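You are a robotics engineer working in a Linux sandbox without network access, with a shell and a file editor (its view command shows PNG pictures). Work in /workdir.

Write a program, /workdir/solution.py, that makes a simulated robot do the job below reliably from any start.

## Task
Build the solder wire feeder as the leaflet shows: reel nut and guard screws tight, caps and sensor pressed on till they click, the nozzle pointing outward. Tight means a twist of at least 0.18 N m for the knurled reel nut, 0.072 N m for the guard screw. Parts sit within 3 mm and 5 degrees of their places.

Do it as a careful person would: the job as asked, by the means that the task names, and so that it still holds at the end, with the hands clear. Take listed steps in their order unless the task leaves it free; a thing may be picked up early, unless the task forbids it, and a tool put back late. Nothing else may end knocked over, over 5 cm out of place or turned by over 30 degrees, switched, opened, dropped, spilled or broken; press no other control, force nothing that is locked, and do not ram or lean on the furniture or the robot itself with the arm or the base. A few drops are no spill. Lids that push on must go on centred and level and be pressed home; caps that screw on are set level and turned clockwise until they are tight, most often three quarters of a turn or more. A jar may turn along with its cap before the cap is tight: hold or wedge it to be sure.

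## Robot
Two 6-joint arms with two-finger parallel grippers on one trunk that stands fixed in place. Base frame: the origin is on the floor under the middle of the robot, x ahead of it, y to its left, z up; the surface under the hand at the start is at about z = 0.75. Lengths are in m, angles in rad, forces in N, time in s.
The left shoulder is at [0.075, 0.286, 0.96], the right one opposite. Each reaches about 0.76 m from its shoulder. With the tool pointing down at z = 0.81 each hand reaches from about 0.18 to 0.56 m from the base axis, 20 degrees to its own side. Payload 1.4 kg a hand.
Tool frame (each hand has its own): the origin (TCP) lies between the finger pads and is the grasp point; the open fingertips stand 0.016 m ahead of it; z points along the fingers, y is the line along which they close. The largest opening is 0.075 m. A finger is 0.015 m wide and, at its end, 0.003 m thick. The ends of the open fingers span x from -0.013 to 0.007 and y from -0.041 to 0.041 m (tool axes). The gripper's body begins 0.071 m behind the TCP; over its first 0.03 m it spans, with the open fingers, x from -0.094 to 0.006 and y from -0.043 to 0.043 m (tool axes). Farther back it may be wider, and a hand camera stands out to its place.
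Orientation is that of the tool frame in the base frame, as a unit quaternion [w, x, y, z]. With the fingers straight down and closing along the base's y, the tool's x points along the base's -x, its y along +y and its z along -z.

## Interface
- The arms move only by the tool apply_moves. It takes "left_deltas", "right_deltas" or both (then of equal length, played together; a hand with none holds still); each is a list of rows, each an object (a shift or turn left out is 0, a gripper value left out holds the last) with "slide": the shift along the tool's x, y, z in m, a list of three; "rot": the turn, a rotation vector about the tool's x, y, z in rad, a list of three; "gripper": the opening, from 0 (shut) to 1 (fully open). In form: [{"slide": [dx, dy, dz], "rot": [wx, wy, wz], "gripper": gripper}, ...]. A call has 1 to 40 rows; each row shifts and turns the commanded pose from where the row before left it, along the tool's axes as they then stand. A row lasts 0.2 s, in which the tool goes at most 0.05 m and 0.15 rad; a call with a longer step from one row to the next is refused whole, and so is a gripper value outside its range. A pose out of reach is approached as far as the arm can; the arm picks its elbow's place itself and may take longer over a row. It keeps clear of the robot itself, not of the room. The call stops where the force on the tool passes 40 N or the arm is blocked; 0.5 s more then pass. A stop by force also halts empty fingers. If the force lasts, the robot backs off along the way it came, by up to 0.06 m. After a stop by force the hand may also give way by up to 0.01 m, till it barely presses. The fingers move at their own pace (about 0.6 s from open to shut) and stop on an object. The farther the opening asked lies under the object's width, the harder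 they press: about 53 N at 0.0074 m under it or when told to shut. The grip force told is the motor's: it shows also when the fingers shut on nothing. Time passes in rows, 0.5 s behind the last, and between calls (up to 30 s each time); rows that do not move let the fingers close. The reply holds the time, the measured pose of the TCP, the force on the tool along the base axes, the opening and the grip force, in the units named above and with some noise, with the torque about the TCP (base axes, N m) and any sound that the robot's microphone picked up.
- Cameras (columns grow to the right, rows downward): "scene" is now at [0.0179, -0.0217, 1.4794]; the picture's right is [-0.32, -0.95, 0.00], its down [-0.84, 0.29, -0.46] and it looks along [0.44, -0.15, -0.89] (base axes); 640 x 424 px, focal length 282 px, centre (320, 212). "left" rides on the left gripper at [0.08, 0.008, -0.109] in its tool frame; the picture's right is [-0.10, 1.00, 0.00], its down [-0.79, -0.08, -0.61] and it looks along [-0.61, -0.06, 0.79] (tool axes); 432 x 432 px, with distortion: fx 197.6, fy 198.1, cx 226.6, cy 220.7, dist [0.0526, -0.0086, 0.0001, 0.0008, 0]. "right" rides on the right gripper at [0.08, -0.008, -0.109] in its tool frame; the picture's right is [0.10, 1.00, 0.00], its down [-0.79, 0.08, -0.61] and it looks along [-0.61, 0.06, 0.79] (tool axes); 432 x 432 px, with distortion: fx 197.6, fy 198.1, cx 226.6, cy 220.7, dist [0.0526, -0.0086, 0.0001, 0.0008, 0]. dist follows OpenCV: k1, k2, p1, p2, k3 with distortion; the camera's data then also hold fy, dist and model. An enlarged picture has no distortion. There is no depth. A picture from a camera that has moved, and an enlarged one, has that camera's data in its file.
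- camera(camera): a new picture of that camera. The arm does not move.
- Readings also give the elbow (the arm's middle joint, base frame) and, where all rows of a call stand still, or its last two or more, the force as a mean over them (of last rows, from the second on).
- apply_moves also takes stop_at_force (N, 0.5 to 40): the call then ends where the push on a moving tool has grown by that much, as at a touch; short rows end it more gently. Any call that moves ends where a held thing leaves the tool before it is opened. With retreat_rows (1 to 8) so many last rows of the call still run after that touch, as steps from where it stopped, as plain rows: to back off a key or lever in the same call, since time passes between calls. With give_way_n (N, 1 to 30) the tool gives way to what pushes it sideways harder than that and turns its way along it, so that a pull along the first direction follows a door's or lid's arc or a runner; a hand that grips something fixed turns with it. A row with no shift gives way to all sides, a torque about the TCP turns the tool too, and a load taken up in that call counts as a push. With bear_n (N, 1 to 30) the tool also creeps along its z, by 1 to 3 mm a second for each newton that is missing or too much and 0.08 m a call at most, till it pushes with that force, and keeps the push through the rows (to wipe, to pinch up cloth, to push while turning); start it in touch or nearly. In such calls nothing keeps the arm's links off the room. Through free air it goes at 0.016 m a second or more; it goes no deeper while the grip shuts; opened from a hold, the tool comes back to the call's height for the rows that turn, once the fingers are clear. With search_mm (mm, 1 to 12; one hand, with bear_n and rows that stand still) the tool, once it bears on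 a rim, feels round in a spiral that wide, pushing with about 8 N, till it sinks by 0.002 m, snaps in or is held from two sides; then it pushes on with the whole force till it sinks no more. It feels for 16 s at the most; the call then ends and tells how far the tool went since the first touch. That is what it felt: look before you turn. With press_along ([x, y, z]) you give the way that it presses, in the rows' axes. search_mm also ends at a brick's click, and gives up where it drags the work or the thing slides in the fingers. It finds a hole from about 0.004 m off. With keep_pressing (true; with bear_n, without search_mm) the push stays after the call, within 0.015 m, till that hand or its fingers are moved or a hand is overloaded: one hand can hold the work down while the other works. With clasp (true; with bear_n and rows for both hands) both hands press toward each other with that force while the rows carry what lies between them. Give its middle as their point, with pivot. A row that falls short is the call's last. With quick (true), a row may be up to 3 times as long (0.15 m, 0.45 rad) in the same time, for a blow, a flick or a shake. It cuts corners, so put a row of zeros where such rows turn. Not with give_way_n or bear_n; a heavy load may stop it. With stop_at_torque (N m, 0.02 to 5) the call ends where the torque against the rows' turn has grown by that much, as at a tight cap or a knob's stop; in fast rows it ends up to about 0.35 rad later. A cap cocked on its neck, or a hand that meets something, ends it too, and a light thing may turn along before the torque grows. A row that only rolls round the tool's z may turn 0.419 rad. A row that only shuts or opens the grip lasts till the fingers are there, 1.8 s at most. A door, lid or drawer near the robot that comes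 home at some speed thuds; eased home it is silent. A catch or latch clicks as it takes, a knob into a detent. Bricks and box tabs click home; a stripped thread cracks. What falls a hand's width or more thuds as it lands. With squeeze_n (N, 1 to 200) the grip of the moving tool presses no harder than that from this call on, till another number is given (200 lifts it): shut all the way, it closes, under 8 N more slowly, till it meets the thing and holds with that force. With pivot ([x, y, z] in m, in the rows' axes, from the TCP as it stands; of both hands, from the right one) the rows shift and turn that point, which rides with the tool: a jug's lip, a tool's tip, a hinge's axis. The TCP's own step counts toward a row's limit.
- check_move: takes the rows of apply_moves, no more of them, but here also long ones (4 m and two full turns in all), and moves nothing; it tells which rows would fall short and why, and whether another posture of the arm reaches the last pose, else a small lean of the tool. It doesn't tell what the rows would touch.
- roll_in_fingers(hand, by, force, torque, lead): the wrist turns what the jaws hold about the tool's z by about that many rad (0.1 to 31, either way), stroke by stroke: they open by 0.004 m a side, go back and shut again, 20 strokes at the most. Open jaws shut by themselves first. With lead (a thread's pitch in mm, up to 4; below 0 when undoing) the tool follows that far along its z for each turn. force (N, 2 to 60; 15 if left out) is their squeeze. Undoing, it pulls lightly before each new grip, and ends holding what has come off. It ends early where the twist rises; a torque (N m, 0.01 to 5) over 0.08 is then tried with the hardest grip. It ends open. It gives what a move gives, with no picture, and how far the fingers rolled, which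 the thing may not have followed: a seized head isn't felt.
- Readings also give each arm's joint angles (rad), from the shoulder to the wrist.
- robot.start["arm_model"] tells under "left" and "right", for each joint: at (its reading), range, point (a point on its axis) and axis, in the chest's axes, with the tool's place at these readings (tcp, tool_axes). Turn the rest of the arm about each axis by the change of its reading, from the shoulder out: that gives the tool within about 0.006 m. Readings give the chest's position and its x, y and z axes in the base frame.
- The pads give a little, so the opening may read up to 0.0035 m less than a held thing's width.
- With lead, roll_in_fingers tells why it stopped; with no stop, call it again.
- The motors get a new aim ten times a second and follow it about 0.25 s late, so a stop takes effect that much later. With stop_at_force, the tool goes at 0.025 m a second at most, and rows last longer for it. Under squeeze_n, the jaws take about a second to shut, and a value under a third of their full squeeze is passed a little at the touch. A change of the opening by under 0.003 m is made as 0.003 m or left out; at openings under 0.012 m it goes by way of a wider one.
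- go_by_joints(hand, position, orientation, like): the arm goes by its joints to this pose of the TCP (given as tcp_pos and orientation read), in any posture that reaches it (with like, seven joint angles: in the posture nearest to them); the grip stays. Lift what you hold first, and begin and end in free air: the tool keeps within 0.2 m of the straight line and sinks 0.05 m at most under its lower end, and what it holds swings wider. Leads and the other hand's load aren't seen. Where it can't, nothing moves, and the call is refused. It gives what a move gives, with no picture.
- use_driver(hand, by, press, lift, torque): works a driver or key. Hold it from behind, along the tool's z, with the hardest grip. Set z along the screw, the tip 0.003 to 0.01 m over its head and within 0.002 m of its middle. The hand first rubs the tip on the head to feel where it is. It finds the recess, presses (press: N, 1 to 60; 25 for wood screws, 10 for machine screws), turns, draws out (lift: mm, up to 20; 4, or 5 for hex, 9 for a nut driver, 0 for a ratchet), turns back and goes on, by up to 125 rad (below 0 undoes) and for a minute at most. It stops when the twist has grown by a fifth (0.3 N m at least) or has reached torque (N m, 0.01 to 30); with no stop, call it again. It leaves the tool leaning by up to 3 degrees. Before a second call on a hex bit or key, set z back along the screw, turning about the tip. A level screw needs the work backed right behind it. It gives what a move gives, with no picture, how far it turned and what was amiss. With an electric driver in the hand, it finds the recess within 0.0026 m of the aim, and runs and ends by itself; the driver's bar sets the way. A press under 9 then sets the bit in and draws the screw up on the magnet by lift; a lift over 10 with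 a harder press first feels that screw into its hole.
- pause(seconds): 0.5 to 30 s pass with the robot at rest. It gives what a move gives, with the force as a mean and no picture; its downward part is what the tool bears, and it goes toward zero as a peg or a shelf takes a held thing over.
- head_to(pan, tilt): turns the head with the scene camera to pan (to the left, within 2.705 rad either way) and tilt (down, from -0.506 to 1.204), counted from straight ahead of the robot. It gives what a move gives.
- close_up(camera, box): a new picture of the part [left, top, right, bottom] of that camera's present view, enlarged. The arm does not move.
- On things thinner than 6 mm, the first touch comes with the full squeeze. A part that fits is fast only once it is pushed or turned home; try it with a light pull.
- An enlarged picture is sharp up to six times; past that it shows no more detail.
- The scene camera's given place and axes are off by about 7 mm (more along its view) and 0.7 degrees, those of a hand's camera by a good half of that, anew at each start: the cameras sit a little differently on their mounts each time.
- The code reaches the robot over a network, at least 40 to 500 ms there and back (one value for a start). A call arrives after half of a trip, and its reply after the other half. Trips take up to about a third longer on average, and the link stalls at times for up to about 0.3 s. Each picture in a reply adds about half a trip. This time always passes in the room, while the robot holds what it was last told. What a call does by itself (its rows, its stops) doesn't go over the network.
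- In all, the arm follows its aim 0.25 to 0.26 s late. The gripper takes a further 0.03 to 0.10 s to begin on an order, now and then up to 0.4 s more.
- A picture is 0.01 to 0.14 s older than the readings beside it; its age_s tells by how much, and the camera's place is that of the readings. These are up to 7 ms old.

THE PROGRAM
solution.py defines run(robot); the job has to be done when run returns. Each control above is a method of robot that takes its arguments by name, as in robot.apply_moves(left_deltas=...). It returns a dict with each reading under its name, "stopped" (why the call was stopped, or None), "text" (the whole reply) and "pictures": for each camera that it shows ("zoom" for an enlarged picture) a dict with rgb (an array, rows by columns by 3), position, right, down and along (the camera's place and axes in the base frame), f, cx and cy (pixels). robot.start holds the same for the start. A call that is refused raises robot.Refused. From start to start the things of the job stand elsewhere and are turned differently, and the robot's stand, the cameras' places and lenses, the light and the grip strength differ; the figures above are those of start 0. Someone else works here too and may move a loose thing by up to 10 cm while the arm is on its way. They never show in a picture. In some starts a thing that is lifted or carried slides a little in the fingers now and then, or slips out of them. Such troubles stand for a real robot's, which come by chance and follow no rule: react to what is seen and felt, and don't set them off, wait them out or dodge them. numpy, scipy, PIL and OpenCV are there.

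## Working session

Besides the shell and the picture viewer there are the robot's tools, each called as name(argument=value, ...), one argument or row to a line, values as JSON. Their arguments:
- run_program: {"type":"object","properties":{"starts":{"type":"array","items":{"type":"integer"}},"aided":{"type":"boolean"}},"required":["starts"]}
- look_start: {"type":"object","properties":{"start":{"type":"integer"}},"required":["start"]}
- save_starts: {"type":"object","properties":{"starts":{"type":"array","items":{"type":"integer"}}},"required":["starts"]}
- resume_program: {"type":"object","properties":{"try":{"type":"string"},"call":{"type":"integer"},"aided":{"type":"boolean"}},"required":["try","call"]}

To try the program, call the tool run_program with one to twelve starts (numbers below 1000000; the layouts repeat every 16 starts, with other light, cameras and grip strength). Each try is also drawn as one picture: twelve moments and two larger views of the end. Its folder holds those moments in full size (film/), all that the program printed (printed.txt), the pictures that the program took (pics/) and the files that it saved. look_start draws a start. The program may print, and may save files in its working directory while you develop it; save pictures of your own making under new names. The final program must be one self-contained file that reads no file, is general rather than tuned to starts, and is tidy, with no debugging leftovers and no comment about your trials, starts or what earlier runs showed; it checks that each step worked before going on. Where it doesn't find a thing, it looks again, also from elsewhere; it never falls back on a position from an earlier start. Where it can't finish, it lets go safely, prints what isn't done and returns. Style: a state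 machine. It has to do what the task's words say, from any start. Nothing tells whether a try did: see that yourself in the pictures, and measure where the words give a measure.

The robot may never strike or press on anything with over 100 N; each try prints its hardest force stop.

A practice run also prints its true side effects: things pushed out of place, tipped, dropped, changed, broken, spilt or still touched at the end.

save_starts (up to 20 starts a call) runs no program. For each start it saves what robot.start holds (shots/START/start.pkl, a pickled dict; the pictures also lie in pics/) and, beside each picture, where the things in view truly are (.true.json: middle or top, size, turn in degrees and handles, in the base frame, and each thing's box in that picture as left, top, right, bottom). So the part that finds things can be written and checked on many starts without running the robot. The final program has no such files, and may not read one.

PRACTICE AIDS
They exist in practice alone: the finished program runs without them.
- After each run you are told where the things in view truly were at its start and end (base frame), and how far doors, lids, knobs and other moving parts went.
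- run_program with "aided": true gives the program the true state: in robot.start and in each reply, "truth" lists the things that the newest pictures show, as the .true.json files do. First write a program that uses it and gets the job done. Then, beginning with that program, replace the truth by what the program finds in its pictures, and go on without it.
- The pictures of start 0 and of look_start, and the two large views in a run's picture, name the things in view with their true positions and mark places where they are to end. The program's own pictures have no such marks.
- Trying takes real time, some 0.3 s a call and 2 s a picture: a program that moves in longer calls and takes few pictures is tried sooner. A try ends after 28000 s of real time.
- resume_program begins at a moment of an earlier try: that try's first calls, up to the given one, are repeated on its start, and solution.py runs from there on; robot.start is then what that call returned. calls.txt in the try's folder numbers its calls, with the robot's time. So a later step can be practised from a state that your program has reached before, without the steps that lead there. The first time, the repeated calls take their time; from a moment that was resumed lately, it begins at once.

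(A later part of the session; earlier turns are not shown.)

```bash
cd /workdir && cat src/a_geom.py src/b_shape.py src/c_view.py
```

```text
from copy import copy
from functools import cached_property, partial

import cv2
import numpy as np
from numpy import cos, degrees, pi, radians, sin
from numpy.linalg import inv, norm
from scipy.spatial import ConvexHull
from scipy.spatial.transform import Rotation

MM = 0.001
UP = np.array([0.0, 0.0, 1.0])


# ---------------------------------------------------------------- poses

def rot(vector):
    return cv2.Rodrigues(np.asarray(vector, float))[0]


def rotvec(matrix):
    return Rotation.from_matrix(matrix[:3, :3]).as_rotvec()


def pose(turn=None, place=(0, 0, 0)):
    out = np.eye(4)
    out[:3, 3] = place
    if turn is not None:
        out[:3, :3] = turn
    return out


def shift(x=0.0, y=0.0, z=0.0):
    return pose(None, (x, y, z))


def about(axis, angle):
    """A turn about axis 0, 1 or 2; an array of angles gives a stack of poses."""
    out = np.zeros(np.shape(angle) + (4, 4)) + np.eye(4)
    i, j = (axis + 1) % 3, (axis + 2) % 3
    out[..., i, i] = out[..., j, j] = cos(angle)
    out[..., j, i], out[..., i, j] = sin(angle), -sin(angle)
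    return out


rx, ry, rz = (partial(about, axis) for axis in range(3))


def apply(frame, points):
    """Points carried by a pose, or by each of a stack of poses."""
    points = np.asarray(points, float)
    place = frame[..., :3, 3] if points.ndim == 1 or frame.ndim == 2 else frame[..., None, :3, 3]
    return points @ frame[..., :3, :3].swapaxes(-1, -2) + place


def turned(frame, turn, point):
    """A pose turned about a point."""
    return shift(*point) @ turn @ shift(*-np.asarray(point)) @ frame


def unit(vector):
    return vector / (norm(vector, axis=-1, keepdims=True) + 1e-12)


def wrap(angle, period=2 * pi):
    return (angle + period / 2) % period - period / 2


def heading(vector):
    return np.arctan2(vector[..., 1], vector[..., 0])


def angle_between(a, b):
    return np.arccos(np.clip(unit(a) @ unit(b), -1, 1))


def turn_onto(a, b):
    """The least rotation that takes direction a to direction b."""
    axis = np.cross(a, b)
    return rot((unit(axis) if axis.any() else unit(np.cross(a, (1, 0, 0)))) * angle_between(a, b))


def blend(a, b, share):
    turn = a[:3, :3] @ rot(share * rotvec(a[:3, :3].T @ b[:3, :3]))
    return pose(turn, a[:3, 3] + share * (b[:3, 3] - a[:3, 3]))


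def gap(a, b):
    """Distance and angle between two poses."""
    return norm(a[:3, 3] - b[:3, 3]), norm(rotvec(a[:3, :3].T @ b[:3, :3]))


# ---------------------------------------------------------------- shapes

def circle(diameter, z, at=(0, 0), sides=36):
    a = np.arange(sides) * 2 * pi / sides
    return np.c_[at[0] + diameter / 2 * cos(a), at[1] + diameter / 2 * sin(a), z + 0 * a]


def rectangle(length, width, z, at=(0, 0), corner=0.0):
    points = []
    for k, (sx, sy) in enumerate(((1, 1), (-1, 1), (-1, -1), (1, -1))):
        for a in (k + np.linspace(0, 1, 4 if corner else 1)) * pi / 2:
            points.append((at[0] + sx * (length / 2 - corner) + corner * cos(a),
                           at[1] + sy * (width / 2 - corner) + corner * sin(a), z))
    return np.array(points)


def cylinder(diameter, low, high, at=(0, 0), bevel=0.0, sides=36):
    rings = [(diameter - 2 * bevel, low), (diameter, low + bevel),
             (diameter, high - bevel), (diameter - 2 * bevel, high)]
    return np.vstack([circle(d, z, at, sides) for d, z in rings])


def block(length, width, low, high, at=(0, 0), bevel=0.0, corner=0.0):
    rings = [(bevel, low), (0, low + bevel), (0, high - bevel), (bevel, high)]
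    return np.vstack([rectangle(length - 2 * b, width - 2 * b, z, at, max(corner - b, 0))
                      for b, z in rings])


class Shape:
    """Convex solids and anticlockwise lines on their faces, given in mm, kept as points along edges."""

    def __init__(self, solids, marks=(), hidden=(), spacing=1.0):
        self.planes, self.corners, samples = [], [], []
        for owner, points in enumerate(list(solids) + list(hidden)):
            hull = ConvexHull(np.unique(np.round(points, 4), axis=0) * MM)
            self.planes.append(np.unique(np.round(hull.equations, 6), axis=0))
            self.corners.append(hull.points[hull.vertices])
            if owner >= len(solids):
                continue
            for face, others in enumerate(hull.neighbors):
                for k, other in enumerate(others):
                    one, two = hull.equations[[face, other], :3]
                    if other > face and one @ two < 0.9999:
                        ends = hull.points[np.delete(hull.simplices[face], k)]
                        samples += self.along(*ends, one, two, owner, spacing)
        for line in marks:
            following = np.roll(line, -1, axis=0)
            face = unit(np.cross(line, following).sum(0))
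            for a, b in zip(line * MM, following * MM):
                samples += self.along(a, b, face, 0 * face, -1, spacing)
        (self.point, self.tangent, self.face, self.other_face,
         self.owner, self.length) = map(np.array, zip(*samples))
        self.cloud = np.vstack(self.corners)
        self.low, self.high = self.cloud.min(0), self.cloud.max(0)
        self.radius = norm(self.high - self.low) / 2
        self.middle = (self.low + self.high) / 2

    @staticmethod
    def along(a, b, face, other_face, owner, spacing):
        count = max(1, round(norm(b - a) / (spacing * MM)))
        return [(a + (b - a) * (k + 0.5) / count, unit(b - a), face, other_face, owner, norm(b - a) / count)
                for k in range(count)]

    def keep(self, chosen):
        for name in ("point", "tangent", "face", "other_face", "owner", "length"):
            setattr(self, name, getattr(self, name)[chosen])

    def hides(self, eye, points, margin=0.0, owner=None):
        """Which points lie behind this shape as seen from the eye, all in the shape's frame."""
        hidden = np.zeros(len(points), bool)
        ray = eye - points
        if not (norm(np.cross(unit(ray), self.middle - points), axis=1) < self.radius + 2 * margin).any():
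            return hidden
        for k, planes in enumerate(self.planes):
            start = points @ planes[:, :3].T + planes[:, 3] - margin
            rate = ray @ planes[:, :3].T
            cross = -start / np.where(abs(rate) < 1e-12, 1e-12, rate)
            enter = np.where(rate < 0, cross, 0).max(1).clip(0.004)
            leave = np.where(rate >= 0, cross, 1).min(1)
            hidden |= (enter < leave) & (True if owner is None else owner != k)
        return hidden

    def edges(self, eye):
        """Indices of the points on outlines and marks that the eye sees."""
        ray = unit(eye - self.point)
        one, two = (ray * self.face).sum(1), (ray * self.other_face).sum(1)
        index = np.flatnonzero(np.where(self.owner < 0, one > 0.15, one * two < 0))
        return index[~self.hides(eye, self.point[index], owner=self.owner[index])]

    def distance(self, points):
        """A lower bound of each point's distance from the shape; negative inside."""
        return np.min([(points @ p[:, :3].T + p[:, 3]).max(1) for p in self.planes], axis=0)


# ---------------------------------------------------------------- pictures

def disc(radius):
    return cv2.getStructuringElement(cv2.MORPH_ELLIPSE, (2 * radius + 1,) * 2)


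def grown(mask, pixels):
    change = cv2.dilate if pixels > 0 else cv2.erode
    return change(np.uint8(mask), disc(abs(round(pixels)))) > 0


def blobs(mask, least):
    """The outlines of the patches of at least that many pixels, largest first."""
    outlines = cv2.findContours(np.uint8(mask), cv2.RETR_LIST, cv2.CHAIN_APPROX_NONE)[0]
    outer = [line[:, 0] for line in outlines if -cv2.contourArea(line, True) >= least]
    return sorted(outer, key=cv2.contourArea, reverse=True)


class View:
    """An undistorted picture and the pose of its camera."""

    def __init__(self, picture, camera):
        self.rgb, self.camera = picture["rgb"], camera
        self.f, self.centre = picture["f"], np.array([picture["cx"], picture["cy"]]) - 0.5
        self.size = np.array(self.rgb.shape[1::-1])
        if "dist" in picture:
            lens = np.array([[self.f, 0, self.centre[0]], [0, picture["fy"], self.centre[1]], [0, 0, 1]])
            plain = np.array([[self.f, 0, self.centre[0]], [0, self.f, self.centre[1]], [0, 0, 1]])
            self.rgb = cv2.undistort(self.rgb, lens, np.array(picture["dist"], float), None, plain)
        self.rgb = np.float32(self.rgb)
        self.tone = cv2.GaussianBlur(np.sqrt(self.rgb + 6) * 16, (0, 0), 0.9)

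    @property
    def eye(self):
        return self.camera[:3, 3]

    def pixel(self, points):
        seen = apply(inv(self.camera), points)
        return seen[..., :2] / seen[..., 2:].clip(1e-3) * self.f + self.centre

    def ray(self, pixels):
        flat = (np.asarray(pixels, float) - self.centre) / self.f
        return np.concatenate([flat, np.ones_like(flat[..., :1])], -1) @ self.camera[:3, :3].T

    def on_level(self, pixels, z):
        ray = self.ray(pixels)
        return self.eye + ray * (z - self.eye[2]) / ray[..., 2:].clip(None, -1e-3)

    def holds(self, pixels, border=0):
        return ((pixels > border) & (pixels < self.size - 1 - border)).all(-1)

    def scale(self, point):
        """Pixels to the metre at that point."""
        return self.f / max(apply(inv(self.camera), point)[2], 0.02)

    def cover(self, clouds, grow=0):
        """The pixels covered by the convex hull of each cloud of points."""
        out = np.zeros(self.rgb.shape[:2], np.uint8)
        for cloud in clouds:
            cloud = cloud[apply(inv(self.camera), cloud)[:, 2] > 0.01]
            if len(cloud) > 2:
                cv2.fillConvexPoly(out, cv2.convexHull(np.int32(self.pixel(cloud).clip(-2e4, 2e4) * 8)), 1, shift=3)
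        return grown(out, grow)

    def mask(self, things, grow=0):
        return self.cover([apply(frame, solid) for shape, frame, *_ in things for solid in shape.corners], grow)

    @cached_property
    def directions(self):
        """Per pixel, the doubled angle of the edge there, as a vector no longer than 1."""
        gx, gy = (cv2.Sobel(self.tone, cv2.CV_32F, *d) / 8 for d in ((1, 0), (0, 1)))
        xx, yy, xy = (gx * gx).sum(2), (gy * gy).sum(2), (gx * gy).sum(2)
        return np.dstack([xx - yy, 2 * xy]) / (xx + yy + 25)[..., None]

    @cached_property
    def tints(self):
        """Per pixel, the logs of green over red, of green over blue and of the brightness."""
        red, green, blue = cv2.split(np.log(cv2.GaussianBlur(self.rgb, (0, 0), 1.0) + 8))
        return np.dstack([green - red, green - blue, (red + green + blue) / 3])

    @cached_property
    def green(self):
        """Which pixels show the bare green bench top."""
        over_red, over_blue = self.tints[..., 0], self.tints[..., 1]
        likely = (over_blue > -0.08) & (over_blue < 0.5)
        sample = over_red[likely & (over_red > 0.25)]
        return likely & (over_red > 0.6 * (np.median(sample) if sample.size else 0.45))

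    def from_above(self, low, high, level, step):
        """This picture as a camera at the same place would take it looking straight down on a patch of a level."""
        x, y = np.meshgrid(np.arange(low[0], high[0], step), np.arange(high[1], low[1], -step))
        source = self.rgb if step * self.scale((x.mean(), y.mean(), level)) < 2 else cv2.blur(self.rgb, (3, 3))
        rgb = cv2.remap(source, np.float32(self.pixel(np.dstack([x, y, 0 * x + level]))), None, cv2.INTER_LINEAR)
        lens = dict(f=(self.eye[2] - level) / step, cx=(self.eye[0] - low[0]) / step + 0.5,
                    cy=(high[1] - self.eye[1]) / step + 0.5)
        return View(dict(lens, rgb=rgb), shift(*self.eye) @ rx(pi))

    def cut(self, low, high):
        """The part of this view between two corners, in pixels."""
        low, high = np.int32(low).clip(0, self.size - 2), np.int32(high).clip(2, self.size)
        part = copy(self)
        for name in ("rgb", "tone", "directions", "tints", "green"):
            setattr(part, name, getattr(self, name)[low[1]:high[1], low[0]:high[0]])
        part.centre, part.size = self.centre - low, high - low
        return part

    def outline(self, shape, frame, others=(), most=500):
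        """Visible edge points of a shape: in its own frame, in pixels, with their normals and lengths."""
        index = shape.edges(apply(inv(frame), self.eye))
        points = apply(frame, shape.point[index])
        keep = self.holds(self.pixel(points), 3)
        for other, where, margin in others:
            back = inv(where)
            keep[keep] = ~other.hides(apply(back, self.eye), apply(back, points[keep]), margin)
        index, points = index[keep], points[keep]
        step = len(index) // most + 1
        index, points = index[::step], points[::step]
        pixels = self.pixel(points)
        way = self.pixel(points + shape.tangent[index] @ frame[:3, :3].T * 1e-4) - pixels
        length = norm(way, axis=1) * 1e4 * shape.length[index] * step
        return shape.point[index], pixels, unit(way)[:, ::-1] * (1, -1), length

    def nearest_edges(self, pixels, normals, reach):
        """Offset along each normal to the likeliest edge, and that edge's strength from 0 to 1."""
        half = int(2.5 * reach) + 3
        steps = np.arange(-half, half + 1)
        line = pixels[:, None] + steps[:, None] * normals[:, None]
        profile = 0
        for aside in (-1.2, 0, 1.2):
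            at = np.float32(line + aside * (normals[:, None, ::-1] * (1, -1)))
            profile += cv2.remap(self.tone, at, None, cv2.INTER_LINEAR, borderMode=cv2.BORDER_REPLICATE) / 3
        slope = norm(profile[:, 2:] - profile[:, :-2], axis=2) / 2
        before, middle, after = slope[:, :-2], slope[:, 1:-1], slope[:, 2:]
        strength = middle ** 2 / (middle ** 2 + 25) * (middle >= before) * (middle > after)
        offset = steps[2:-2] + (before - after) / (2 * (before - 2 * middle + after)).clip(None, -1e-6)
        offset = np.where(strength > 0, offset, steps[2:-2])
        best = (strength * middle ** 0.5 * np.exp(-0.5 * (offset / reach) ** 2)).argmax(1)
        rows = np.arange(len(pixels))
        return offset[rows, best], strength[rows, best]


def slide_match(view, shape, frame, others, span):
    """Shift a shape across the line of sight, by up to span, to where its edges fit best."""
    _, pixels, normals, length = view.outline(shape, frame, others)
    if len(pixels) < 8:
        return frame, 0.0
    middle = apply(frame, shape.middle)
    scale = view.scale(middle)
    radius = int(min(span * scale, 260)) + 2
    low = pixels.min(0).astype(int) - 1
    high = np.minimum(pixels.max(0).astype(int) + 3, view.size)
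    stencil = np.zeros((high[1] - low[1], high[0] - low[0], 2), np.float32)
    doubled = np.c_[normals[:, 0] ** 2 - normals[:, 1] ** 2, 2 * normals[:, 0] * normals[:, 1]]
    column, row = np.int32(pixels - low + 0.5).T
    np.add.at(stencil, (row, column), doubled * length[:, None] / length.sum())
    flow = cv2.warpAffine(view.directions, np.c_[np.eye(2), radius - low], (high - low + 2 * radius).tolist(),
                          flags=cv2.INTER_NEAREST)
    score = cv2.matchTemplate(flow, stencil, cv2.TM_CCORR)
    steps = np.arange(-radius, radius + 1)
    score = cv2.GaussianBlur(score, (0, 0), 1.2) * (1 - 0.25 * (steps ** 2 + steps[:, None] ** 2) / radius ** 2)
    _, best, _, place = cv2.minMaxLoc(score)
    move = view.camera[:3, :2] @ (np.array(place) - radius) / scale
    return shift(*move) @ frame, best


class Fit:
    """A shape's pose, fitted to the edges in one or more views.

    leeway is the doubt about the expected pose: along and about the given axes."""

    def __init__(self, views, shape, start, leeway, others=(), expected=None, axes=np.eye(3), reach=7.0):
        expected = start if expected is None else expected
        prior = np.diag(1 / np.square(leeway))
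        self.pose, self.quality, self.length = start, 0.0, 0.0
        self.doubt = inv(prior)
        for width in np.r_[np.geomspace(reach, 1.6, 6), 1.4, 1.2, 1.2]:
            middle = apply(self.pose, shape.middle)
            slopes, offsets, strengths, lengths = [], [], [], []
            for view in views:
                points, pixels, normals, length = view.outline(shape, self.pose, others)
                if len(points) < 4:
                    continue
                offset, strength = view.nearest_edges(pixels, normals, width)
                points = apply(self.pose, points)
                depth = apply(inv(view.camera), points)[:, 2:]
                pull = np.c_[normals * view.f, -((pixels - view.centre) * normals).sum(1)] / depth
                pull = pull @ view.camera[:3, :3].T
                slopes.append(np.c_[pull @ axes, np.cross(points - middle, pull) @ axes])
                offsets.append(offset)
                strengths.append(strength)
                lengths.append(length)
            if not slopes:
                return
            slope, offset, strength, length = map(np.concatenate, (slopes, offsets, strengths, lengths))
            drift = np.r_[(middle - apply(expected, shape.middle)) @ axes,
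                          rotvec(self.pose[:3, :3] @ expected[:3, :3].T) @ axes]
            step = np.zeros(6)
            for _ in range(4):
                miss = (offset - slope @ step) / (0.6 * width)
                weight = strength * length / 12 / (1 + miss ** 2) ** 2 / (0.5 * width) ** 2
                normal = slope.T @ (slope * weight[:, None]) + prior
                step = np.linalg.solve(normal, slope.T @ (weight * offset) - prior @ drift)
            self.pose = pose(rot(axes @ step[3:]), middle + axes @ step[:3]) @ shift(*-middle) @ self.pose
        self.doubt = inv(normal)
        self.length = length.sum()
        self.quality = (length * np.minimum(2 * strength, 1) * (abs(offset - slope @ step) < 1.5)).sum() / self.length
```

```bash
cd /workdir && cat src/d_models.py src/e_find.py
```

```text
# ---------------------------------------------------------------- the kit (mm)

DECK = 46
SPINDLE, CONNECTOR, INLET_POCKET, NOZZLE_POCKET = (-76, 0), (-24, 0), (10, 0), (84, 0)
ROUND_SHAFT, HEX_SHAFT = (46, -12.3), (46, 12.3)
POSTS = (46, -36), (46, 36)


def chassis_shape():
    solids = [np.vstack([rectangle(230, 96, DECK - 0.8, corner=5), rectangle(228.4, 94.4, DECK, corner=4.2)]),
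              cylinder(28, DECK, DECK + 2, SPINDLE), cylinder(16, DECK, DECK + 54.5, SPINDLE, 1),
              cylinder(8, DECK + 52.5, DECK + 66, SPINDLE, 1), block(7.7, 13.6, DECK, DECK + 8, CONNECTOR, 0.8)]
    marks = [rectangle(16.2, 24.2, DECK, at) for at in (INLET_POCKET, NOZZLE_POCKET)]
    marks.append(circle(6, DECK + 66.01, SPINDLE))
    for shaft, post in zip((ROUND_SHAFT, HEX_SHAFT), POSTS):
        solids += [cylinder(14, DECK, DECK + 4, shaft), cylinder(7, DECK, DECK + 23.5, shaft, 1),
                   np.vstack([circle(10, DECK, post), cylinder(10, DECK, DECK + 32.5, post, 1)])]
        marks += [circle(5.3, DECK + 32.5, post), circle(5, DECK + 23.5, shaft)]
    return Shape(solids, marks, [block(226, 92, 0, DECK - 2)], spacing=1.5)


def finger_shape(side):
    """One finger in the tool frame, with the jaws shut."""
    seam = [(-30.1, 0.7, -10.8), (4.8, 0.7, -10.8), (5.2, 2, -10.8), (5.2, 7.7, -10.8), (-26.1, 5.7, -10.8)]
    tip = [(4.8, -0.1, 16), (-5.5, -0.1, 16), (5.1, 1.3, 16.7), (5.1, 2.9, 16.7), (-5.5, 2.9, 16.1), (-18.5, 0.3, 4.2)]
    root = [(-52.7, 1.6, -40), (4.8, 1.6, -40), (5.2, 2.9, -40), (5.2, 19.8, -40), (-48.7, 13.8, -40)]
    return [np.array(seam + end) * (1, side, 1) + (2.2, 0, 0) for end in (tip, root)]


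def jaws_shape(width):
    shape = Shape([solid + (0, side * width / MM / 2, 0) for side in (1, -1) for solid in finger_shape(side)],
                  spacing=0.7)
    shape.keep((abs(shape.point[:, 2] + 10.8 * MM) > 1e-6) & (shape.point[:, 2] > -34 * MM))
    return shape


def ring_shape(diameter, height, bevel, *rims):
    marks = [circle(rim, height) for rim in rims] + [circle(rim, 0)[::-1] for rim in rims]
    return Shape([cylinder(diameter, 0, height, bevel=bevel)], marks)


def along_x(points, z):
    """Points given about the z axis, laid along a level axis at that height."""
    return apply(shift(0, 0, z) @ ry(pi / 2), points)


CHASSIS = chassis_shape()
DECK_PLATE = Shape([block(230, 96, DECK - 1, DECK)], spacing=3)
TOOL_STAND = Shape([block(70, 191, 0, 71, (0, -42)), block(42, 42, 117, 226, (0, 0), 4, 6),
                    cylinder(29, 95, 197, (0, -83), 5, 16), block(33, 83, 0, 20, (-100, -7), 1.5),
                    block(22, 111, 0, 2, (-100, -7))], spacing=2.5)


def upright(frame):
    return frame[2, 2] > 0.9


class Kind:
    """A kind of part, upright on its origin.

    colour: typical log ratios of green to red, green to blue and brightness, against the bench's.
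    folds: in how many turned places it looks and works the same.
    grip: width along x and along y (one number if round) and the height of the pads' aim.
    rests: which of its axes may point up when it lies about."""

    def __init__(self, name, shape, colour, folds, grip, rests=(UP,)):
        self.name, self.shape, self.colour, self.folds = name, shape, np.array(colour), folds
        self.widths, self.tips = np.array(grip[:-1]) * MM, grip[-1] * MM
        self.rests = [self.resting(np.array(up, float)) for up in rests]

    def yaws(self, frame):
        """The turns to try when looking for it in that rest."""
        return radians(np.arange(0, 360 / self.folds - 4 if upright(frame) else 360, 12))

    def mismatch(self, colour):
        """How far a colour is from this kind's; about 1 is usual."""
        return norm((colour - self.colour) / ((0.09, 0.09, 0.3) + 0.2 * abs(self.colour - (-0.47, -0.11, 0)) * (1, 1, 0)))

    def resting(self, up):
        frame = pose(turn_onto(unit(up), UP)) @ shift(*-self.shape.middle)
        return shift(0, 0, -apply(frame, self.shape.cloud)[:, 2].min()) @ frame


ROUND = 24
SIDE, EDGE = (1, 0, 0), (0, 1, 0)
DISC = Kind("brake disc", ring_shape(40, 8, 0.4, 18), (-0.83, 0.21, -0.13), ROUND, (40, 1.8))
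COLLAR = Kind("collar", ring_shape(32, 10, 0.6, 18), (-0.78, -0.78, 0), ROUND, (32, 2.2))
NUT = Kind("reel nut", ring_shape(28, 15, 1, 9.6), (-0.48, -0.15, -0.85), ROUND, (28, 4))
PINCH_ROLLER = Kind("pinch roller", ring_shape(24, 12, 0.8, 9, 14.7), (-1.2, -0.05, -0.24), ROUND, (24, 2.5))
DRIVE_ROLLER = Kind("drive roller", Shape([cylinder(24, 0, 12, bevel=0.3)],
                                          [circle(12, 12, sides=6), circle(23.6, 12), circle(12, 0, sides=6)[::-1]]),
                    (-0.63, 0.75, 0), 6, (24, 2.5))
REEL = Kind("reel", Shape([cylinder(56, 0, 2, bevel=0.3), cylinder(56, 34, 36, bevel=0.3), cylinder(47.5, 2, 34)],
                          [circle(18.2, 36), circle(18.2, 0)[::-1]]), (-0.48, -0.09, 0.7), ROUND, (56, 14))
CAP = Kind("roller cap", Shape([np.vstack([circle(12.4, 0), circle(13, 0.3), circle(13, 8.8), circle(10.6, 10)])],
                               [circle(10.6, 10)], spacing=0.7), (-0.47, -0.11, 0.58), ROUND, (13, 2.5))
INLET = Kind("inlet guide", Shape([block(14, 22, 0, 28, bevel=0.6)]), (-0.68, 1.25, 0), 2, (14, 22, 14))
NOZZLE = Kind("nozzle", Shape([block(14, 22, 0, 28, bevel=0.6),
                               along_x(np.vstack([circle(5, 10, sides=16), circle(2.4, 30, sides=16)]), 19.5)],
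                              hidden=[along_x(cylinder(9, 7, 10, sides=6), 19.5)]), (-0.44, -0.12, -0.62), 1, (0, 22, 14))
SENSOR = Kind("sensor", Shape([block(16, 28, 0, 11.8, bevel=0.6)] +
                              [block(16, 10, 11.8, 22, (0, y), 0.6) for y in (9, -9)]),
              (-0.46, -0.14, 0.23), 2, (16, 28, 6), (SIDE, UP))
GUARD = Kind("guard", Shape([block(46, 92, 3.5, 8, bevel=0.5, corner=5)],
                            [rectangle(26, 44, 8)] + [circle(5.6, 8, (0, y)) for y in (36, -36)]),
             (-1.0, 0.72, 0.04), 2, (46, 0, 2))
SCREW = Kind("guard screw", Shape([np.vstack([circle(8.6, 12), circle(8.6, 15), circle(6.6, 16)]),
                                   cylinder(4, 0, 12, bevel=0.4)], spacing=0.5),
             (-0.36, -0.09, 0.06), ROUND, (8.6, 13), [(1, 0, 0.2)])
KINDS = DISC, COLLAR, NUT, PINCH_ROLLER, DRIVE_ROLLER, REEL, CAP, INLET, NOZZLE, SENSOR, GUARD, SCREW
# ---------------------------------------------------------------- finding things

def sweep(view, shape, frame, yaws, span, others=()):
    """The places near a pose where a shape matches at each of some turns about its origin, best first."""
    found = [slide_match(view, shape, turned(frame, rz(yaw), frame[:3, 3]), others, span) for yaw in yaws]
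    return [frame for frame, _ in sorted(found, key=lambda match: -match[1])]


def best_fit(view, shape, guesses, leeway, span, others=(), reach=10):
    fits = []
    for guess in guesses:
        start, _ = slide_match(view, shape, guess, others, span)
        rough = Fit([view], shape, start, leeway, others, reach=reach)
        fits.append(Fit([view], shape, rough.pose, leeway, others, expected=start, reach=4))
    return max(fits, key=lambda fit: fit.quality)


SURVEY_LEEWAY = (0.02, 0.02, 0.012, 0.012, 0.012, 0.1)


def find_chassis(coarse, fine, level, others):
    middle = coarse.on_level(coarse.size / 2, level)
    plates = sweep(coarse, DECK_PLATE, shift(*middle), radians(np.arange(0, 180, 3)), 0.65)[:2]
    guesses = [plate @ rz(yaw) for plate in plates for yaw in (0, pi)]
    return best_fit(fine, CHASSIS, guesses, SURVEY_LEEWAY, 0.01, others)


def find_tool_stand(coarse, fine, level):
    yellow = blobs((coarse.tints[..., 1] > 0.9) & (coarse.tints[..., 0] > -0.4), 100)
    if not yellow:
        return None
    driver = coarse.on_level(yellow[0].mean(0), level + 0.17) - 0.17 * UP
    guesses = sweep(coarse, TOOL_STAND, shift(*driver), radians(np.arange(0, 360, 5)), 0.04)[:2]
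    return best_fit(fine, TOOL_STAND, guesses, SURVEY_LEEWAY, 0.01)


def bench_outline(view, level):
    """The corners of the convex part of the bench top that this view shows."""
    patches = blobs(grown(grown(view.green, -3), 3), 0.03 * view.green.size)
    return view.on_level(cv2.convexHull(np.vstack(patches))[:, 0], level)


def colour_of(view, inside):
    """The tints of the pixels inside that aren't bench, against those of the bench around them."""
    own, around = inside & ~view.green, view.green & ~inside
    if own.sum() < 6 or around.sum() < 6:
        return None
    return np.median(view.tints[own], axis=0) - np.median(view.tints[around], axis=0)


def likeness(view, kind, fit, others):
    """How well a part lying on the bench in the fitted pose explains the picture, from 0 to 1."""
    part, mm = [(kind.shape, fit.pose)], view.scale(fit.pose[:3, 3]) * MM
    inside, known = view.mask(part, -0.4 * mm), view.mask(others, 1.5 * mm)
    ring = view.mask(part, 3.5 * mm) & ~view.mask(part, 1.5 * mm) & ~known
    if (inside & ~known).sum() > 0.25 * inside.sum():
        inside &= ~known
    colour = colour_of(view, inside)
    if colour is None or not ring.any():
        return 0.0
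    filled = min(1.0, (~view.green[inside]).mean() / 0.65)
    shown = min(1.0, fit.length / view.outline(kind.shape, fit.pose)[3].sum() / 0.5)
    return fit.quality * filled * shown * view.green[ring].mean() / (1 + (kind.mismatch(colour) / 3) ** 4)


def fit_lying(view, kind, frame, span, others, yaws=None, height_doubt=0.003):
    """A part near that pose on the bench, at whatever turn: its likeness and pose."""
    middle = apply(frame, kind.shape.middle)
    half = (kind.shape.radius + span + 0.008) * view.scale(middle)
    view = view.cut(view.pixel(middle) - half, view.pixel(middle) + half)
    frames = [turned(frame, rz(yaw), middle) for yaw in (kind.yaws(frame) if yaws is None else yaws)]
    matches = sorted((slide_match(view, kind.shape, frame, others, span) for frame in frames), key=lambda m: -m[1])
    guesses = [standing(view, kind.shape, match, apply(frame, kind.shape.cloud)[:, 2].min()) for match, _ in matches[:3]]
    yaw_doubt = 1e-4 if kind.folds == ROUND and upright(frame) else 0.2
    fit = best_fit(view, kind.shape, guesses, (0.01, 0.01, height_doubt, 0.008, 0.008, yaw_doubt), 0.002, others,
                   reach=np.clip(1.5 * MM * view.scale(middle), 3, 10))
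    return likeness(view, kind, fit, others), fit.pose


def standing(view, shape, frame, level):
    """That pose, slid along the line of sight till the shape stands on that level."""
    ray = apply(frame, shape.middle) - view.eye
    return shift(*ray * (level - apply(frame, shape.cloud)[:, 2].min()) / min(ray[2], -0.01)) @ frame


def find_parts(view, kinds, bench, others):
    """The parts of these kinds on the bench outline, as (likeness, kind, pose), and the mask of what is left."""
    level, found, others, tried = bench[0, 2], [], list(others), set()
    mm = view.scale(view.on_level(view.size / 2, level)) * MM
    for _ in range(2):
        left = view.cover([bench], -1.5 * mm) & ~view.green & ~view.mask(others, 2 * mm)
        for patch in blobs(left, 12 * mm ** 2):
            if patch.tobytes() in tried or np.ptp(patch, axis=0).max() > 150 * mm:
                continue
            tried.add(patch.tobytes())
            best = max(readings_of(view, kinds, patch, level, others), key=lambda one: one[0], default=(0,))
            if best[0] > 0.4:
                found.append(best)
                others.append((best[1].shape, best[2], 0.0))
    return sorted(found, key=lambda one: -one[0]), left & ~view.mask(others, 2 * mm)


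def readings_of(view, kinds, patch, level, others):
    """What a patch in the picture may be."""
    low, high = patch.min(0), patch.max(0)
    near = view.cut(low - 25, high + 25)
    inside = cv2.fillPoly(np.zeros(near.green.shape, np.uint8), [np.int32(patch + near.centre - view.centre)], 1)
    colour = colour_of(near, inside > 0)
    for kind in kinds:
        if colour is None or kind.mismatch(colour) > 4:
            continue
        for rest in kind.rests:
            height = apply(rest, kind.shape.middle)[2]
            frame = shift(*view.on_level((low + high) / 2, level + height) - height * UP) @ rest
            size = cv2.contourArea(cv2.convexHull(np.float32(view.pixel(apply(frame, kind.shape.cloud)))))
            if 0.2 < inside.sum() / size < 2.5:
                span = abs(norm(high - low) / 2 / view.scale(frame[:3, 3]) - kind.shape.radius) + 0.005
                score, place = fit_lying(view, kind, frame, span, others)
                yield score, kind, place
```

```bash
cd /workdir && cat src/base0.py exp.py dv.py t8.py t12.py t13.py t9.py
```

```text
import numpy as np, cv2, time, pickle
from scipy.spatial.transform import Rotation
from numpy import sin, cos, pi, radians, degrees
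from numpy.linalg import norm, inv

def rot(v): return Rotation.from_rotvec(np.asarray(v,float)).as_matrix()
def rotvec(R): return Rotation.from_matrix(R).as_rotvec()
def rx(a): return rot([a,0,0])
def ry(a): return rot([0,a,0])
def rz(a): return rot([0,0,a])
def pose(R=None,p=(0,0,0)):
    T=np.eye(4); T[:3,3]=p
    if R is not None: T[:3,:3]=R
    return T
def apply(T,P): return np.asarray(P,float)@T[:3,:3].T+T[:3,3]
def wrap(a): return (a+pi)%(2*pi)-pi
DOWN=np.diag([-1.,1,-1])
SIDE={'right':1,'left':-1}
LIM=np.array([[-2.583,3.019],[-1.535,2.059],[0.035,3.054],[-1.535,1.535],[0.035,3.106],[-2.059,2.059]])
UP,FORE,FANG=0.264,np.hypot(.245,.06),np.arctan2(.06,.245)
def fk(hand,q):
    s=SIDE[hand]
    T=pose(rz(s*q[0]),(0.06,-s*0.3,0.96))@pose(ry(q[1]),(0.02,0,0))@pose(ry(q[2]-pi/2),(0,0,UP))@pose(ry(q[3]-pi/2),(.245,0,.06))
    return T@pose(rx(-s*(q[4]-pi/2))@rz(-s*q[5]),(0,0,-.074))@pose(DOWN,(-.044,0,-.1663))
def ik(hand,T):
    s=SIDE[hand]
    w=apply(T,(-.044,0,-.1663))-(0.06,-s*0.3,0.96)
    a=np.arctan2(w[1],w[0])
    M=rz(-a)@T[:3,:3]@DOWN
    pitch,b,c=Rotation.from_matrix(M).as_euler('YXZ')
    r=np.hypot(w[0],w[1])-0.02+.074*sin(pitch); z=w[2]+.074*cos(pitch)
    d=np.hypot(r,z)
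    if d>UP+FORE-1e-4 or d<0.08: return None
    q2=np.arctan2(r,z)-np.arccos((UP**2+d*d-FORE**2)/(2*UP*d))
    q3=pi-np.arccos((UP**2+FORE**2-d*d)/(2*UP*FORE))+FANG
    q=np.array([s*a,q2,q3,pitch-q2-q3+pi,pi/2-s*b,-s*c])
    return q if np.all(q>LIM[:,0]) and np.all(q<LIM[:,1]) else None
def tool(p,az=0,tilt=0): return pose(rz(az)@ry(-tilt)@DOWN,p)
def blend(A,B,t): return pose(A[:3,:3]@rot(t*rotvec(A[:3,:3].T@B[:3,:3])),A[:3,3]+t*(B[:3,3]-A[:3,3]))
def rows_of(path):
    out=[]
    for A,B in zip(path,path[1:]):
        D=inv(A)@B
        out.append({'slide':D[:3,3].tolist(),'rot':rotvec(D[:3,:3]).tolist()})
    return out
class Bot:
    def __init__(s,robot): s.robot=robot; s.r=robot.start; s.shots=[]
    def T(s,h):
        w,x,y,z=s.r[h+'_orientation']
        return pose(Rotation.from_quat([x,y,z,w]).as_matrix(),s.r[h+'_tcp_pos'])
    def q(s,h): return np.delete(s.r[h+'_joint angles'],2)
    def jpath(s,h,q1):
        q0=s.q(h)
        for n in range(1,200):
            P=[fk(h,q0+(q1-q0)*k/n) for k in range(n+1)]
            rows=rows_of(P)
            if all(norm(r['slide'])<.045 and norm(r['rot'])<.14 for r in rows): return rows
    def lpath(s,h,B,step=.03):
        A=s.T(h); D=inv(A)@B
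        n=int(max(norm(D[:3,3])/step,norm(rotvec(D[:3,:3]))/.12))+1
        return rows_of([blend(A,B,k/n) for k in range(n+1)])
    def play(s,rows,**k):
        n=max(map(len,rows.values()))
        rows={h:r+[{}]*(n-len(r)) for h,r in rows.items()}
        for i in range(0,n,40):
            s.r=s.robot.apply_moves(**{h+'_deltas':r[i:i+40] for h,r in rows.items()},**k)
            if s.r['stopped']: print('STOP',s.r['stopped']); break
        return s.r
    def goj(s,h,T): 
        q=ik(h,T)
        if q is None: print('no ik',h,T[:3,3]); return None
        return s.play({h:s.jpath(h,q)})
    def gol(s,h,T,**k): return s.play({h:s.lpath(h,T)},**k)
    def grip(s,h,w,**k): return s.play({h:[{'gripper':w/0.075}]},**k)
    def keep(s,pic,cam,tag):
        s.shots.append(dict(pic=pic,cam=cam,tag=tag,r={k:v for k,v in s.r.items() if k not in('pictures','text')}))
        return pic
    def cam(s,c,tag=''): return s.keep(s.robot.camera(camera=c)['pictures'][c],c,tag)
    def zoom(s,c,u,v,half,tag=''):
        k=1 if c!='scene' else 424/640
        W,H=(432,432) if c!='scene' else (640,424)
        u=np.clip(u,half,W-half); v=np.clip(v,half*k,H-half*k)
        return s.keep(s.robot.close_up(camera=c,box=[int(u-half),int(v-half*k),int(u+half),int(v+half*k)])['pictures']['zoom'],c,tag)
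    def save(s): pickle.dump(s.shots,open('shots.pkl','wb'))
def campose(pic): return pose(np.array([pic['right'],pic['down'],pic['along']]).T,pic['position'])
def project(pic,P,C=None):
    C=campose(pic) if C is None else C
    X=apply(inv(C),P); x=X[...,:2]/X[...,2:]
    if 'dist' in pic:
        k1,k2,p1,p2,k3=pic['dist']; r2=(x**2).sum(-1,keepdims=True)
        a,b=x[...,:1],x[...,1:]
        x=x*(1+k1*r2+k2*r2**2)+np.concatenate([2*p1*a*b+p2*(r2+2*a*a),p1*(r2+2*b*b)+2*p2*a*b],-1)
    return x*[pic['f'],pic.get('fy',pic['f'])]+[pic['cx'],pic['cy']]
PARK=np.array([-1.0,0.0,1.65,1.45,pi/2,-0.5])

def run(robot):
    b=Bot(robot)
    try: main(b,robot)
    finally: b.save()
def main(b,robot):
    b.play({h:b.jpath(h,PARK) for h in SIDE})
    b.r=robot.head_to(pan=-0.2,tilt=0.95)
    p=b.cam('scene','full')
    for j in range(3):
        for i in range(3):
            l,t=80+160*i,70+106*j
            b.keep(robot.close_up(camera='scene',box=[l,t,l+160,t+106])['pictures']['zoom'],'scene','tile')
import pickle, json, glob, os
def load(*names):
    g={}
    for n in names: exec(compile(open(f'/workdir/src/{n}.py').read(),n,'exec'),g)
    return g
globals().update(load('a_geom','b_shape','c_view','d_models','e_find'))
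def campose(pic): return pose(np.array([pic['right'],pic['down'],pic['along']]).T,pic['position'])
def ortho(T):
    T=T.copy(); T[:3,:3]=Rotation.from_matrix(T[:3,:3]).as_matrix(); return T
def view_of(pic): return View(pic,ortho(campose(pic)))
def view_file(f):
    p=json.load(open(f+'.json')); p['rgb']=cv2.imread(f+'.png')[...,::-1].copy(); return view_of(p)
def readpose(r,h):
    w,x,y,z=r[h+'_orientation']; return pose(Rotation.from_quat([x,y,z,w]).as_matrix(),r[h+'_tcp_pos'])
def draw(v,items,k=1,others=()):
    im=cv2.resize(np.uint8(v.rgb.clip(0,255)),None,fx=k,fy=k,interpolation=cv2.INTER_CUBIC)
    for sh,T in items:
        _,px,n,l=v.outline(sh,T,others,most=5000)
        for p in px: cv2.circle(im,tuple(np.int32(((p+.5)*k-.5)*8)),4,(255,0,255),-1,cv2.LINE_AA,3)
    return im
def sheet(ims,cols,f='tmp/a.png',scale=1):
    h=max(i.shape[0] for i in ims); w=max(i.shape[1] for i in ims)
    M=np.zeros((h*((len(ims)+cols-1)//cols),w*cols,3),np.uint8)
    for k,i in enumerate(ims): M[k//cols*h:k//cols*h+i.shape[0],k%cols*w:k%cols*w+i.shape[1]]=i
    if scale!=1: M=cv2.resize(M,None,fx=scale,fy=scale,interpolation=cv2.INTER_AREA)
    cv2.imwrite(f,M[...,::-1])
np.set_printoptions(precision=2,suppress=True,linewidth=170)
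from dv import *
from scipy.optimize import least_squares
DOWN=pose(np.diag([-1.,1,-1]))
def chain(hand,q):
    s=1 if hand=='right' else -1
    F=[shift(.06,-s*.3,.96)@rz(s*q[0])]
    F.append(F[-1]@shift(.02)@ry(q[1])); F.append(F[-1]@shift(0,0,.264)@ry(q[2]-pi/2)); F.append(F[-1]@shift(.245,0,.06)@ry(q[3]-pi/2))
    F.append(F[-1]@shift(0,0,-.074)@rx(-s*(q[4]-pi/2))); F.append(F[-1]@rz(-s*q[5]))
    return F,F[-1]@shift(-.044,0,-.1663)@DOWN
D=pickle.load(open('tmp/arm.pkl','rb'))
for key,L in D.items():
    h=key[1]
    e=[gap(chain(h,l['q'])[1],l['R']) for l in L]; print(key,'fk-read',np.max(e,0)*1000)
AX=[2,1,1,1,0,2]
def torques(h,q):
    F,T=chain(h,q); s=1 if h=='right' else -1
    masses=[(2,F[1],(0,0,.13),1.0),(3,F[2],(.12,0,.04),.9),(4,F[3],(0,0,-.04),.45),(5,F[4],(0,0,-.02),.35),(6,T,(-.04,0,-.08),.8)]
    tau=np.zeros(6)
    for j in range(6):
        ax=F[j][:3,AX[j]]*([s,1,1,1,-s,-s][j])
        for k,f,p,m in masses:
            if k>j: tau[j]+=ax@np.cross(apply(f,p)-F[j][:3,3],(0,0,-9.81*m))
    return tau
for key,L in D.items():
    h=key[1]
    L=[l for l in L if l['quality']>.82]
    tau=np.array([torques(h,l['q']) for l in L])
    for name,free in (('offs',[1,0,0,0,0]),('offs+obj',[1,0,0,1,0]),('offs+obj+tool',[1,0,0,1,1]),('offs+flex+obj',[1,1,0,1,0]),('offs+flex+obj+tool',[1,1,0,1,1]),('all',[1,1,1,1,1])):
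        sig=np.concatenate([np.full(6,.03*free[0]),np.array([0,.002,.003,.02,.02,.02])*free[1],np.full(6,.005*free[2]),np.array([.001,.001,.0005,.001,.001,.01])*free[3],np.array([.002]*3+[.005]*3)*free[4]])
        def res(x,show=False):
            p=x*sig; out=[]
            for l,t in zip(L,tau):
                T=chain(h,l['q']+p[:6]+p[6:12]*t+p[12:18]*np.tanh(t/.05))[1]@inv(chain(h,l['q'])[1])@l['R']@pose(rot(p[27:30]),p[24:27])
                c=np.array([.454,-.034,.8]); T=shift(*c)@pose(rot(p[21:24]),p[18:21])@shift(*-c)@T
                E=T@inv(l['true'])
                out.append(np.r_[(apply(E,c)-c)*1000,degrees(rotvec(E))])
            out=np.array(out)
            if show: return out
            return np.r_[(out/[.5,.5,.5,.2,.2,.2]).ravel(),x]
        r=least_squares(res,np.zeros(30),loss='soft_l1'); o=res(r.x,True); p=r.x*sig
        print(key,name,'rms',o.std(0),'off',degrees(p[:6]),'flex',p[6:12]*1000,'bl',degrees(p[12:18]))
    print(o); print(tau)
from t9 import *
from truth import truth
import time
def stitched(st):
    S,t,big=survey(st); full=S[0]['pic']['rgb'].astype(np.float32); rows=[]
    for j in range(3):
        row=[]
        for i in range(3):
            tile=t[3*j+i]['rgb'].astype(np.float32); ref=full[70+106*j:176+106*j,80+160*i:240+160*i].mean(2)
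            small=cv2.resize(tile,(160,106),interpolation=cv2.INTER_AREA).mean(2); k=(ref<170)&(small<170)
            row.append(tile*ref[k].sum()/small[k].sum())
        rows.append(np.hstack(row))
    v=view_of(dict(big,rgb=np.vstack(rows)))
    return v.from_above((.12,-.75),(1.0,.55),.75,.003),v.from_above((.12,-.75),(1.0,.55),.75,.0008)
if __name__=='__main__':
    K={k.name:k for k in KINDS}; col={n:[] for n in K}; keep={}
    for st in range(32,48):
        f,v=stitched(st); t0=time.time(); tr=truth(st)
        out=bench_outline(v,.75); on=f.cover([out])
        s=find_tool_stand(f,v,.75); c=find_chassis(f,v,.75,[(TOOL_STAND,s.pose,0)])
        ct=[o for o in tr if o[0]=='chassis'][0]; CT=shift(*ct[1][:2],.75)@rz(radians(ct[2]))
        d=[o for o in tr if o[0]=='driver']
        print(st,'%.2f %.2f'%(c.quality,s.quality),(c.pose[:3,3]-CT[:3,3])*1000,degrees(rotvec(c.pose@inv(CT))),(s.pose[:2,3]-d[0][1][:2])*1000 if d else '','%.1fs'%(time.time()-t0))
        E=CT@inv(c.pose); v.camera=E@v.camera; keep[st]=(E,CT,E@s.pose)
        for n,p,yaw in tr:
            if n in K:
                k=K[n]; T=shift(p[0],p[1],.75)@rz(radians(yaw))@k.rests[0]
                u=v.pixel(p); w=v.cut(u-70,u+70); T,_=slide_match(w,k.shape,T,(),.008)
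                cc=colour_of(w,w.mask([(k.shape,T)],-1))
                if cc is not None: col[n].append(cc)
    for n,c in col.items(): c=np.array(c); print('%-13s'%n,len(c),np.median(c,0),np.percentile(c,5,axis=0),np.percentile(c,95,axis=0))
    pickle.dump(keep,open('tmp/keep.pkl','wb'))
from t12 import *
import sys
keep=pickle.load(open('tmp/keep.pkl','rb')); ims=[]
for st in map(int,sys.argv[1:]) if sys.argv[1:] else range(32,48):
    f,v=stitched(st); E,CT,ST=keep[st]; v.camera=E@v.camera; t0=time.time(); tr=truth(st)
    found,left=find_parts(v,KINDS,bench_outline(v,.75),[(CHASSIS,CT,.001),(TOOL_STAND,ST,.001)])
    txt=[]
    for sc,k,T in found:
        c=apply(T,k.shape.middle); d=min([norm(c[:2]-o[1][:2]) for o in tr if o[0]==k.name]+[9])
        if sc<.7 or d>.004: txt.append('%s %.2f %s'%(k.name,sc,'%.0fmm'%(d*1000) if d<.05 else str(c[:2])))
    cnt={k.name:sum(f[1] is k for f in found) for k in KINDS}
    print(st,len(found),'%.1fs'%(time.time()-t0),'; '.join(txt),'COUNT',{n:c for n,c in cnt.items() if c!=(2 if n in('roller cap','guard screw') else 1)},'left',[int(cv2.contourArea(b)*.64) for b in blobs(left,10)])
from dv import *
def survey(st):
    S=pickle.load(open(glob.glob(f'runs/*_start{st}/shots.pkl')[-1],'rb'))
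    t=[s['pic'] for s in S if s['tag']=='tile']
    big=np.vstack([np.hstack([p['rgb'] for p in t[3*j:3*j+3]]) for j in range(3)])
    return S,t,dict(t[0],rgb=big)
if __name__=='__main__':
    S,t,big=survey(32)
    for p in [S[0]['pic']]+t: print(p['f'],p['cx'],p['cy'],p['along'],p['position'],p['rgb'].mean((0,1)))
    ims=[]
    for st in range(32,48):
        S,t,big=survey(st); v=view_of(big)
        X,Y=np.meshgrid(np.arange(.9,.05,-.002),np.arange(.6,-.75,-.002),indexing='ij')
        px=np.float32(v.pixel(np.dstack([X,Y,X*0+.75])))
        im=cv2.remap(v.rgb,px,None,cv2.INTER_LINEAR); cv2.putText(im,str(st),(5,20),0,.7,(255,0,0),2); ims.append(im)
    sheet(ims[:9],3); sheet(ims[9:],3,'tmp/b.png')
```

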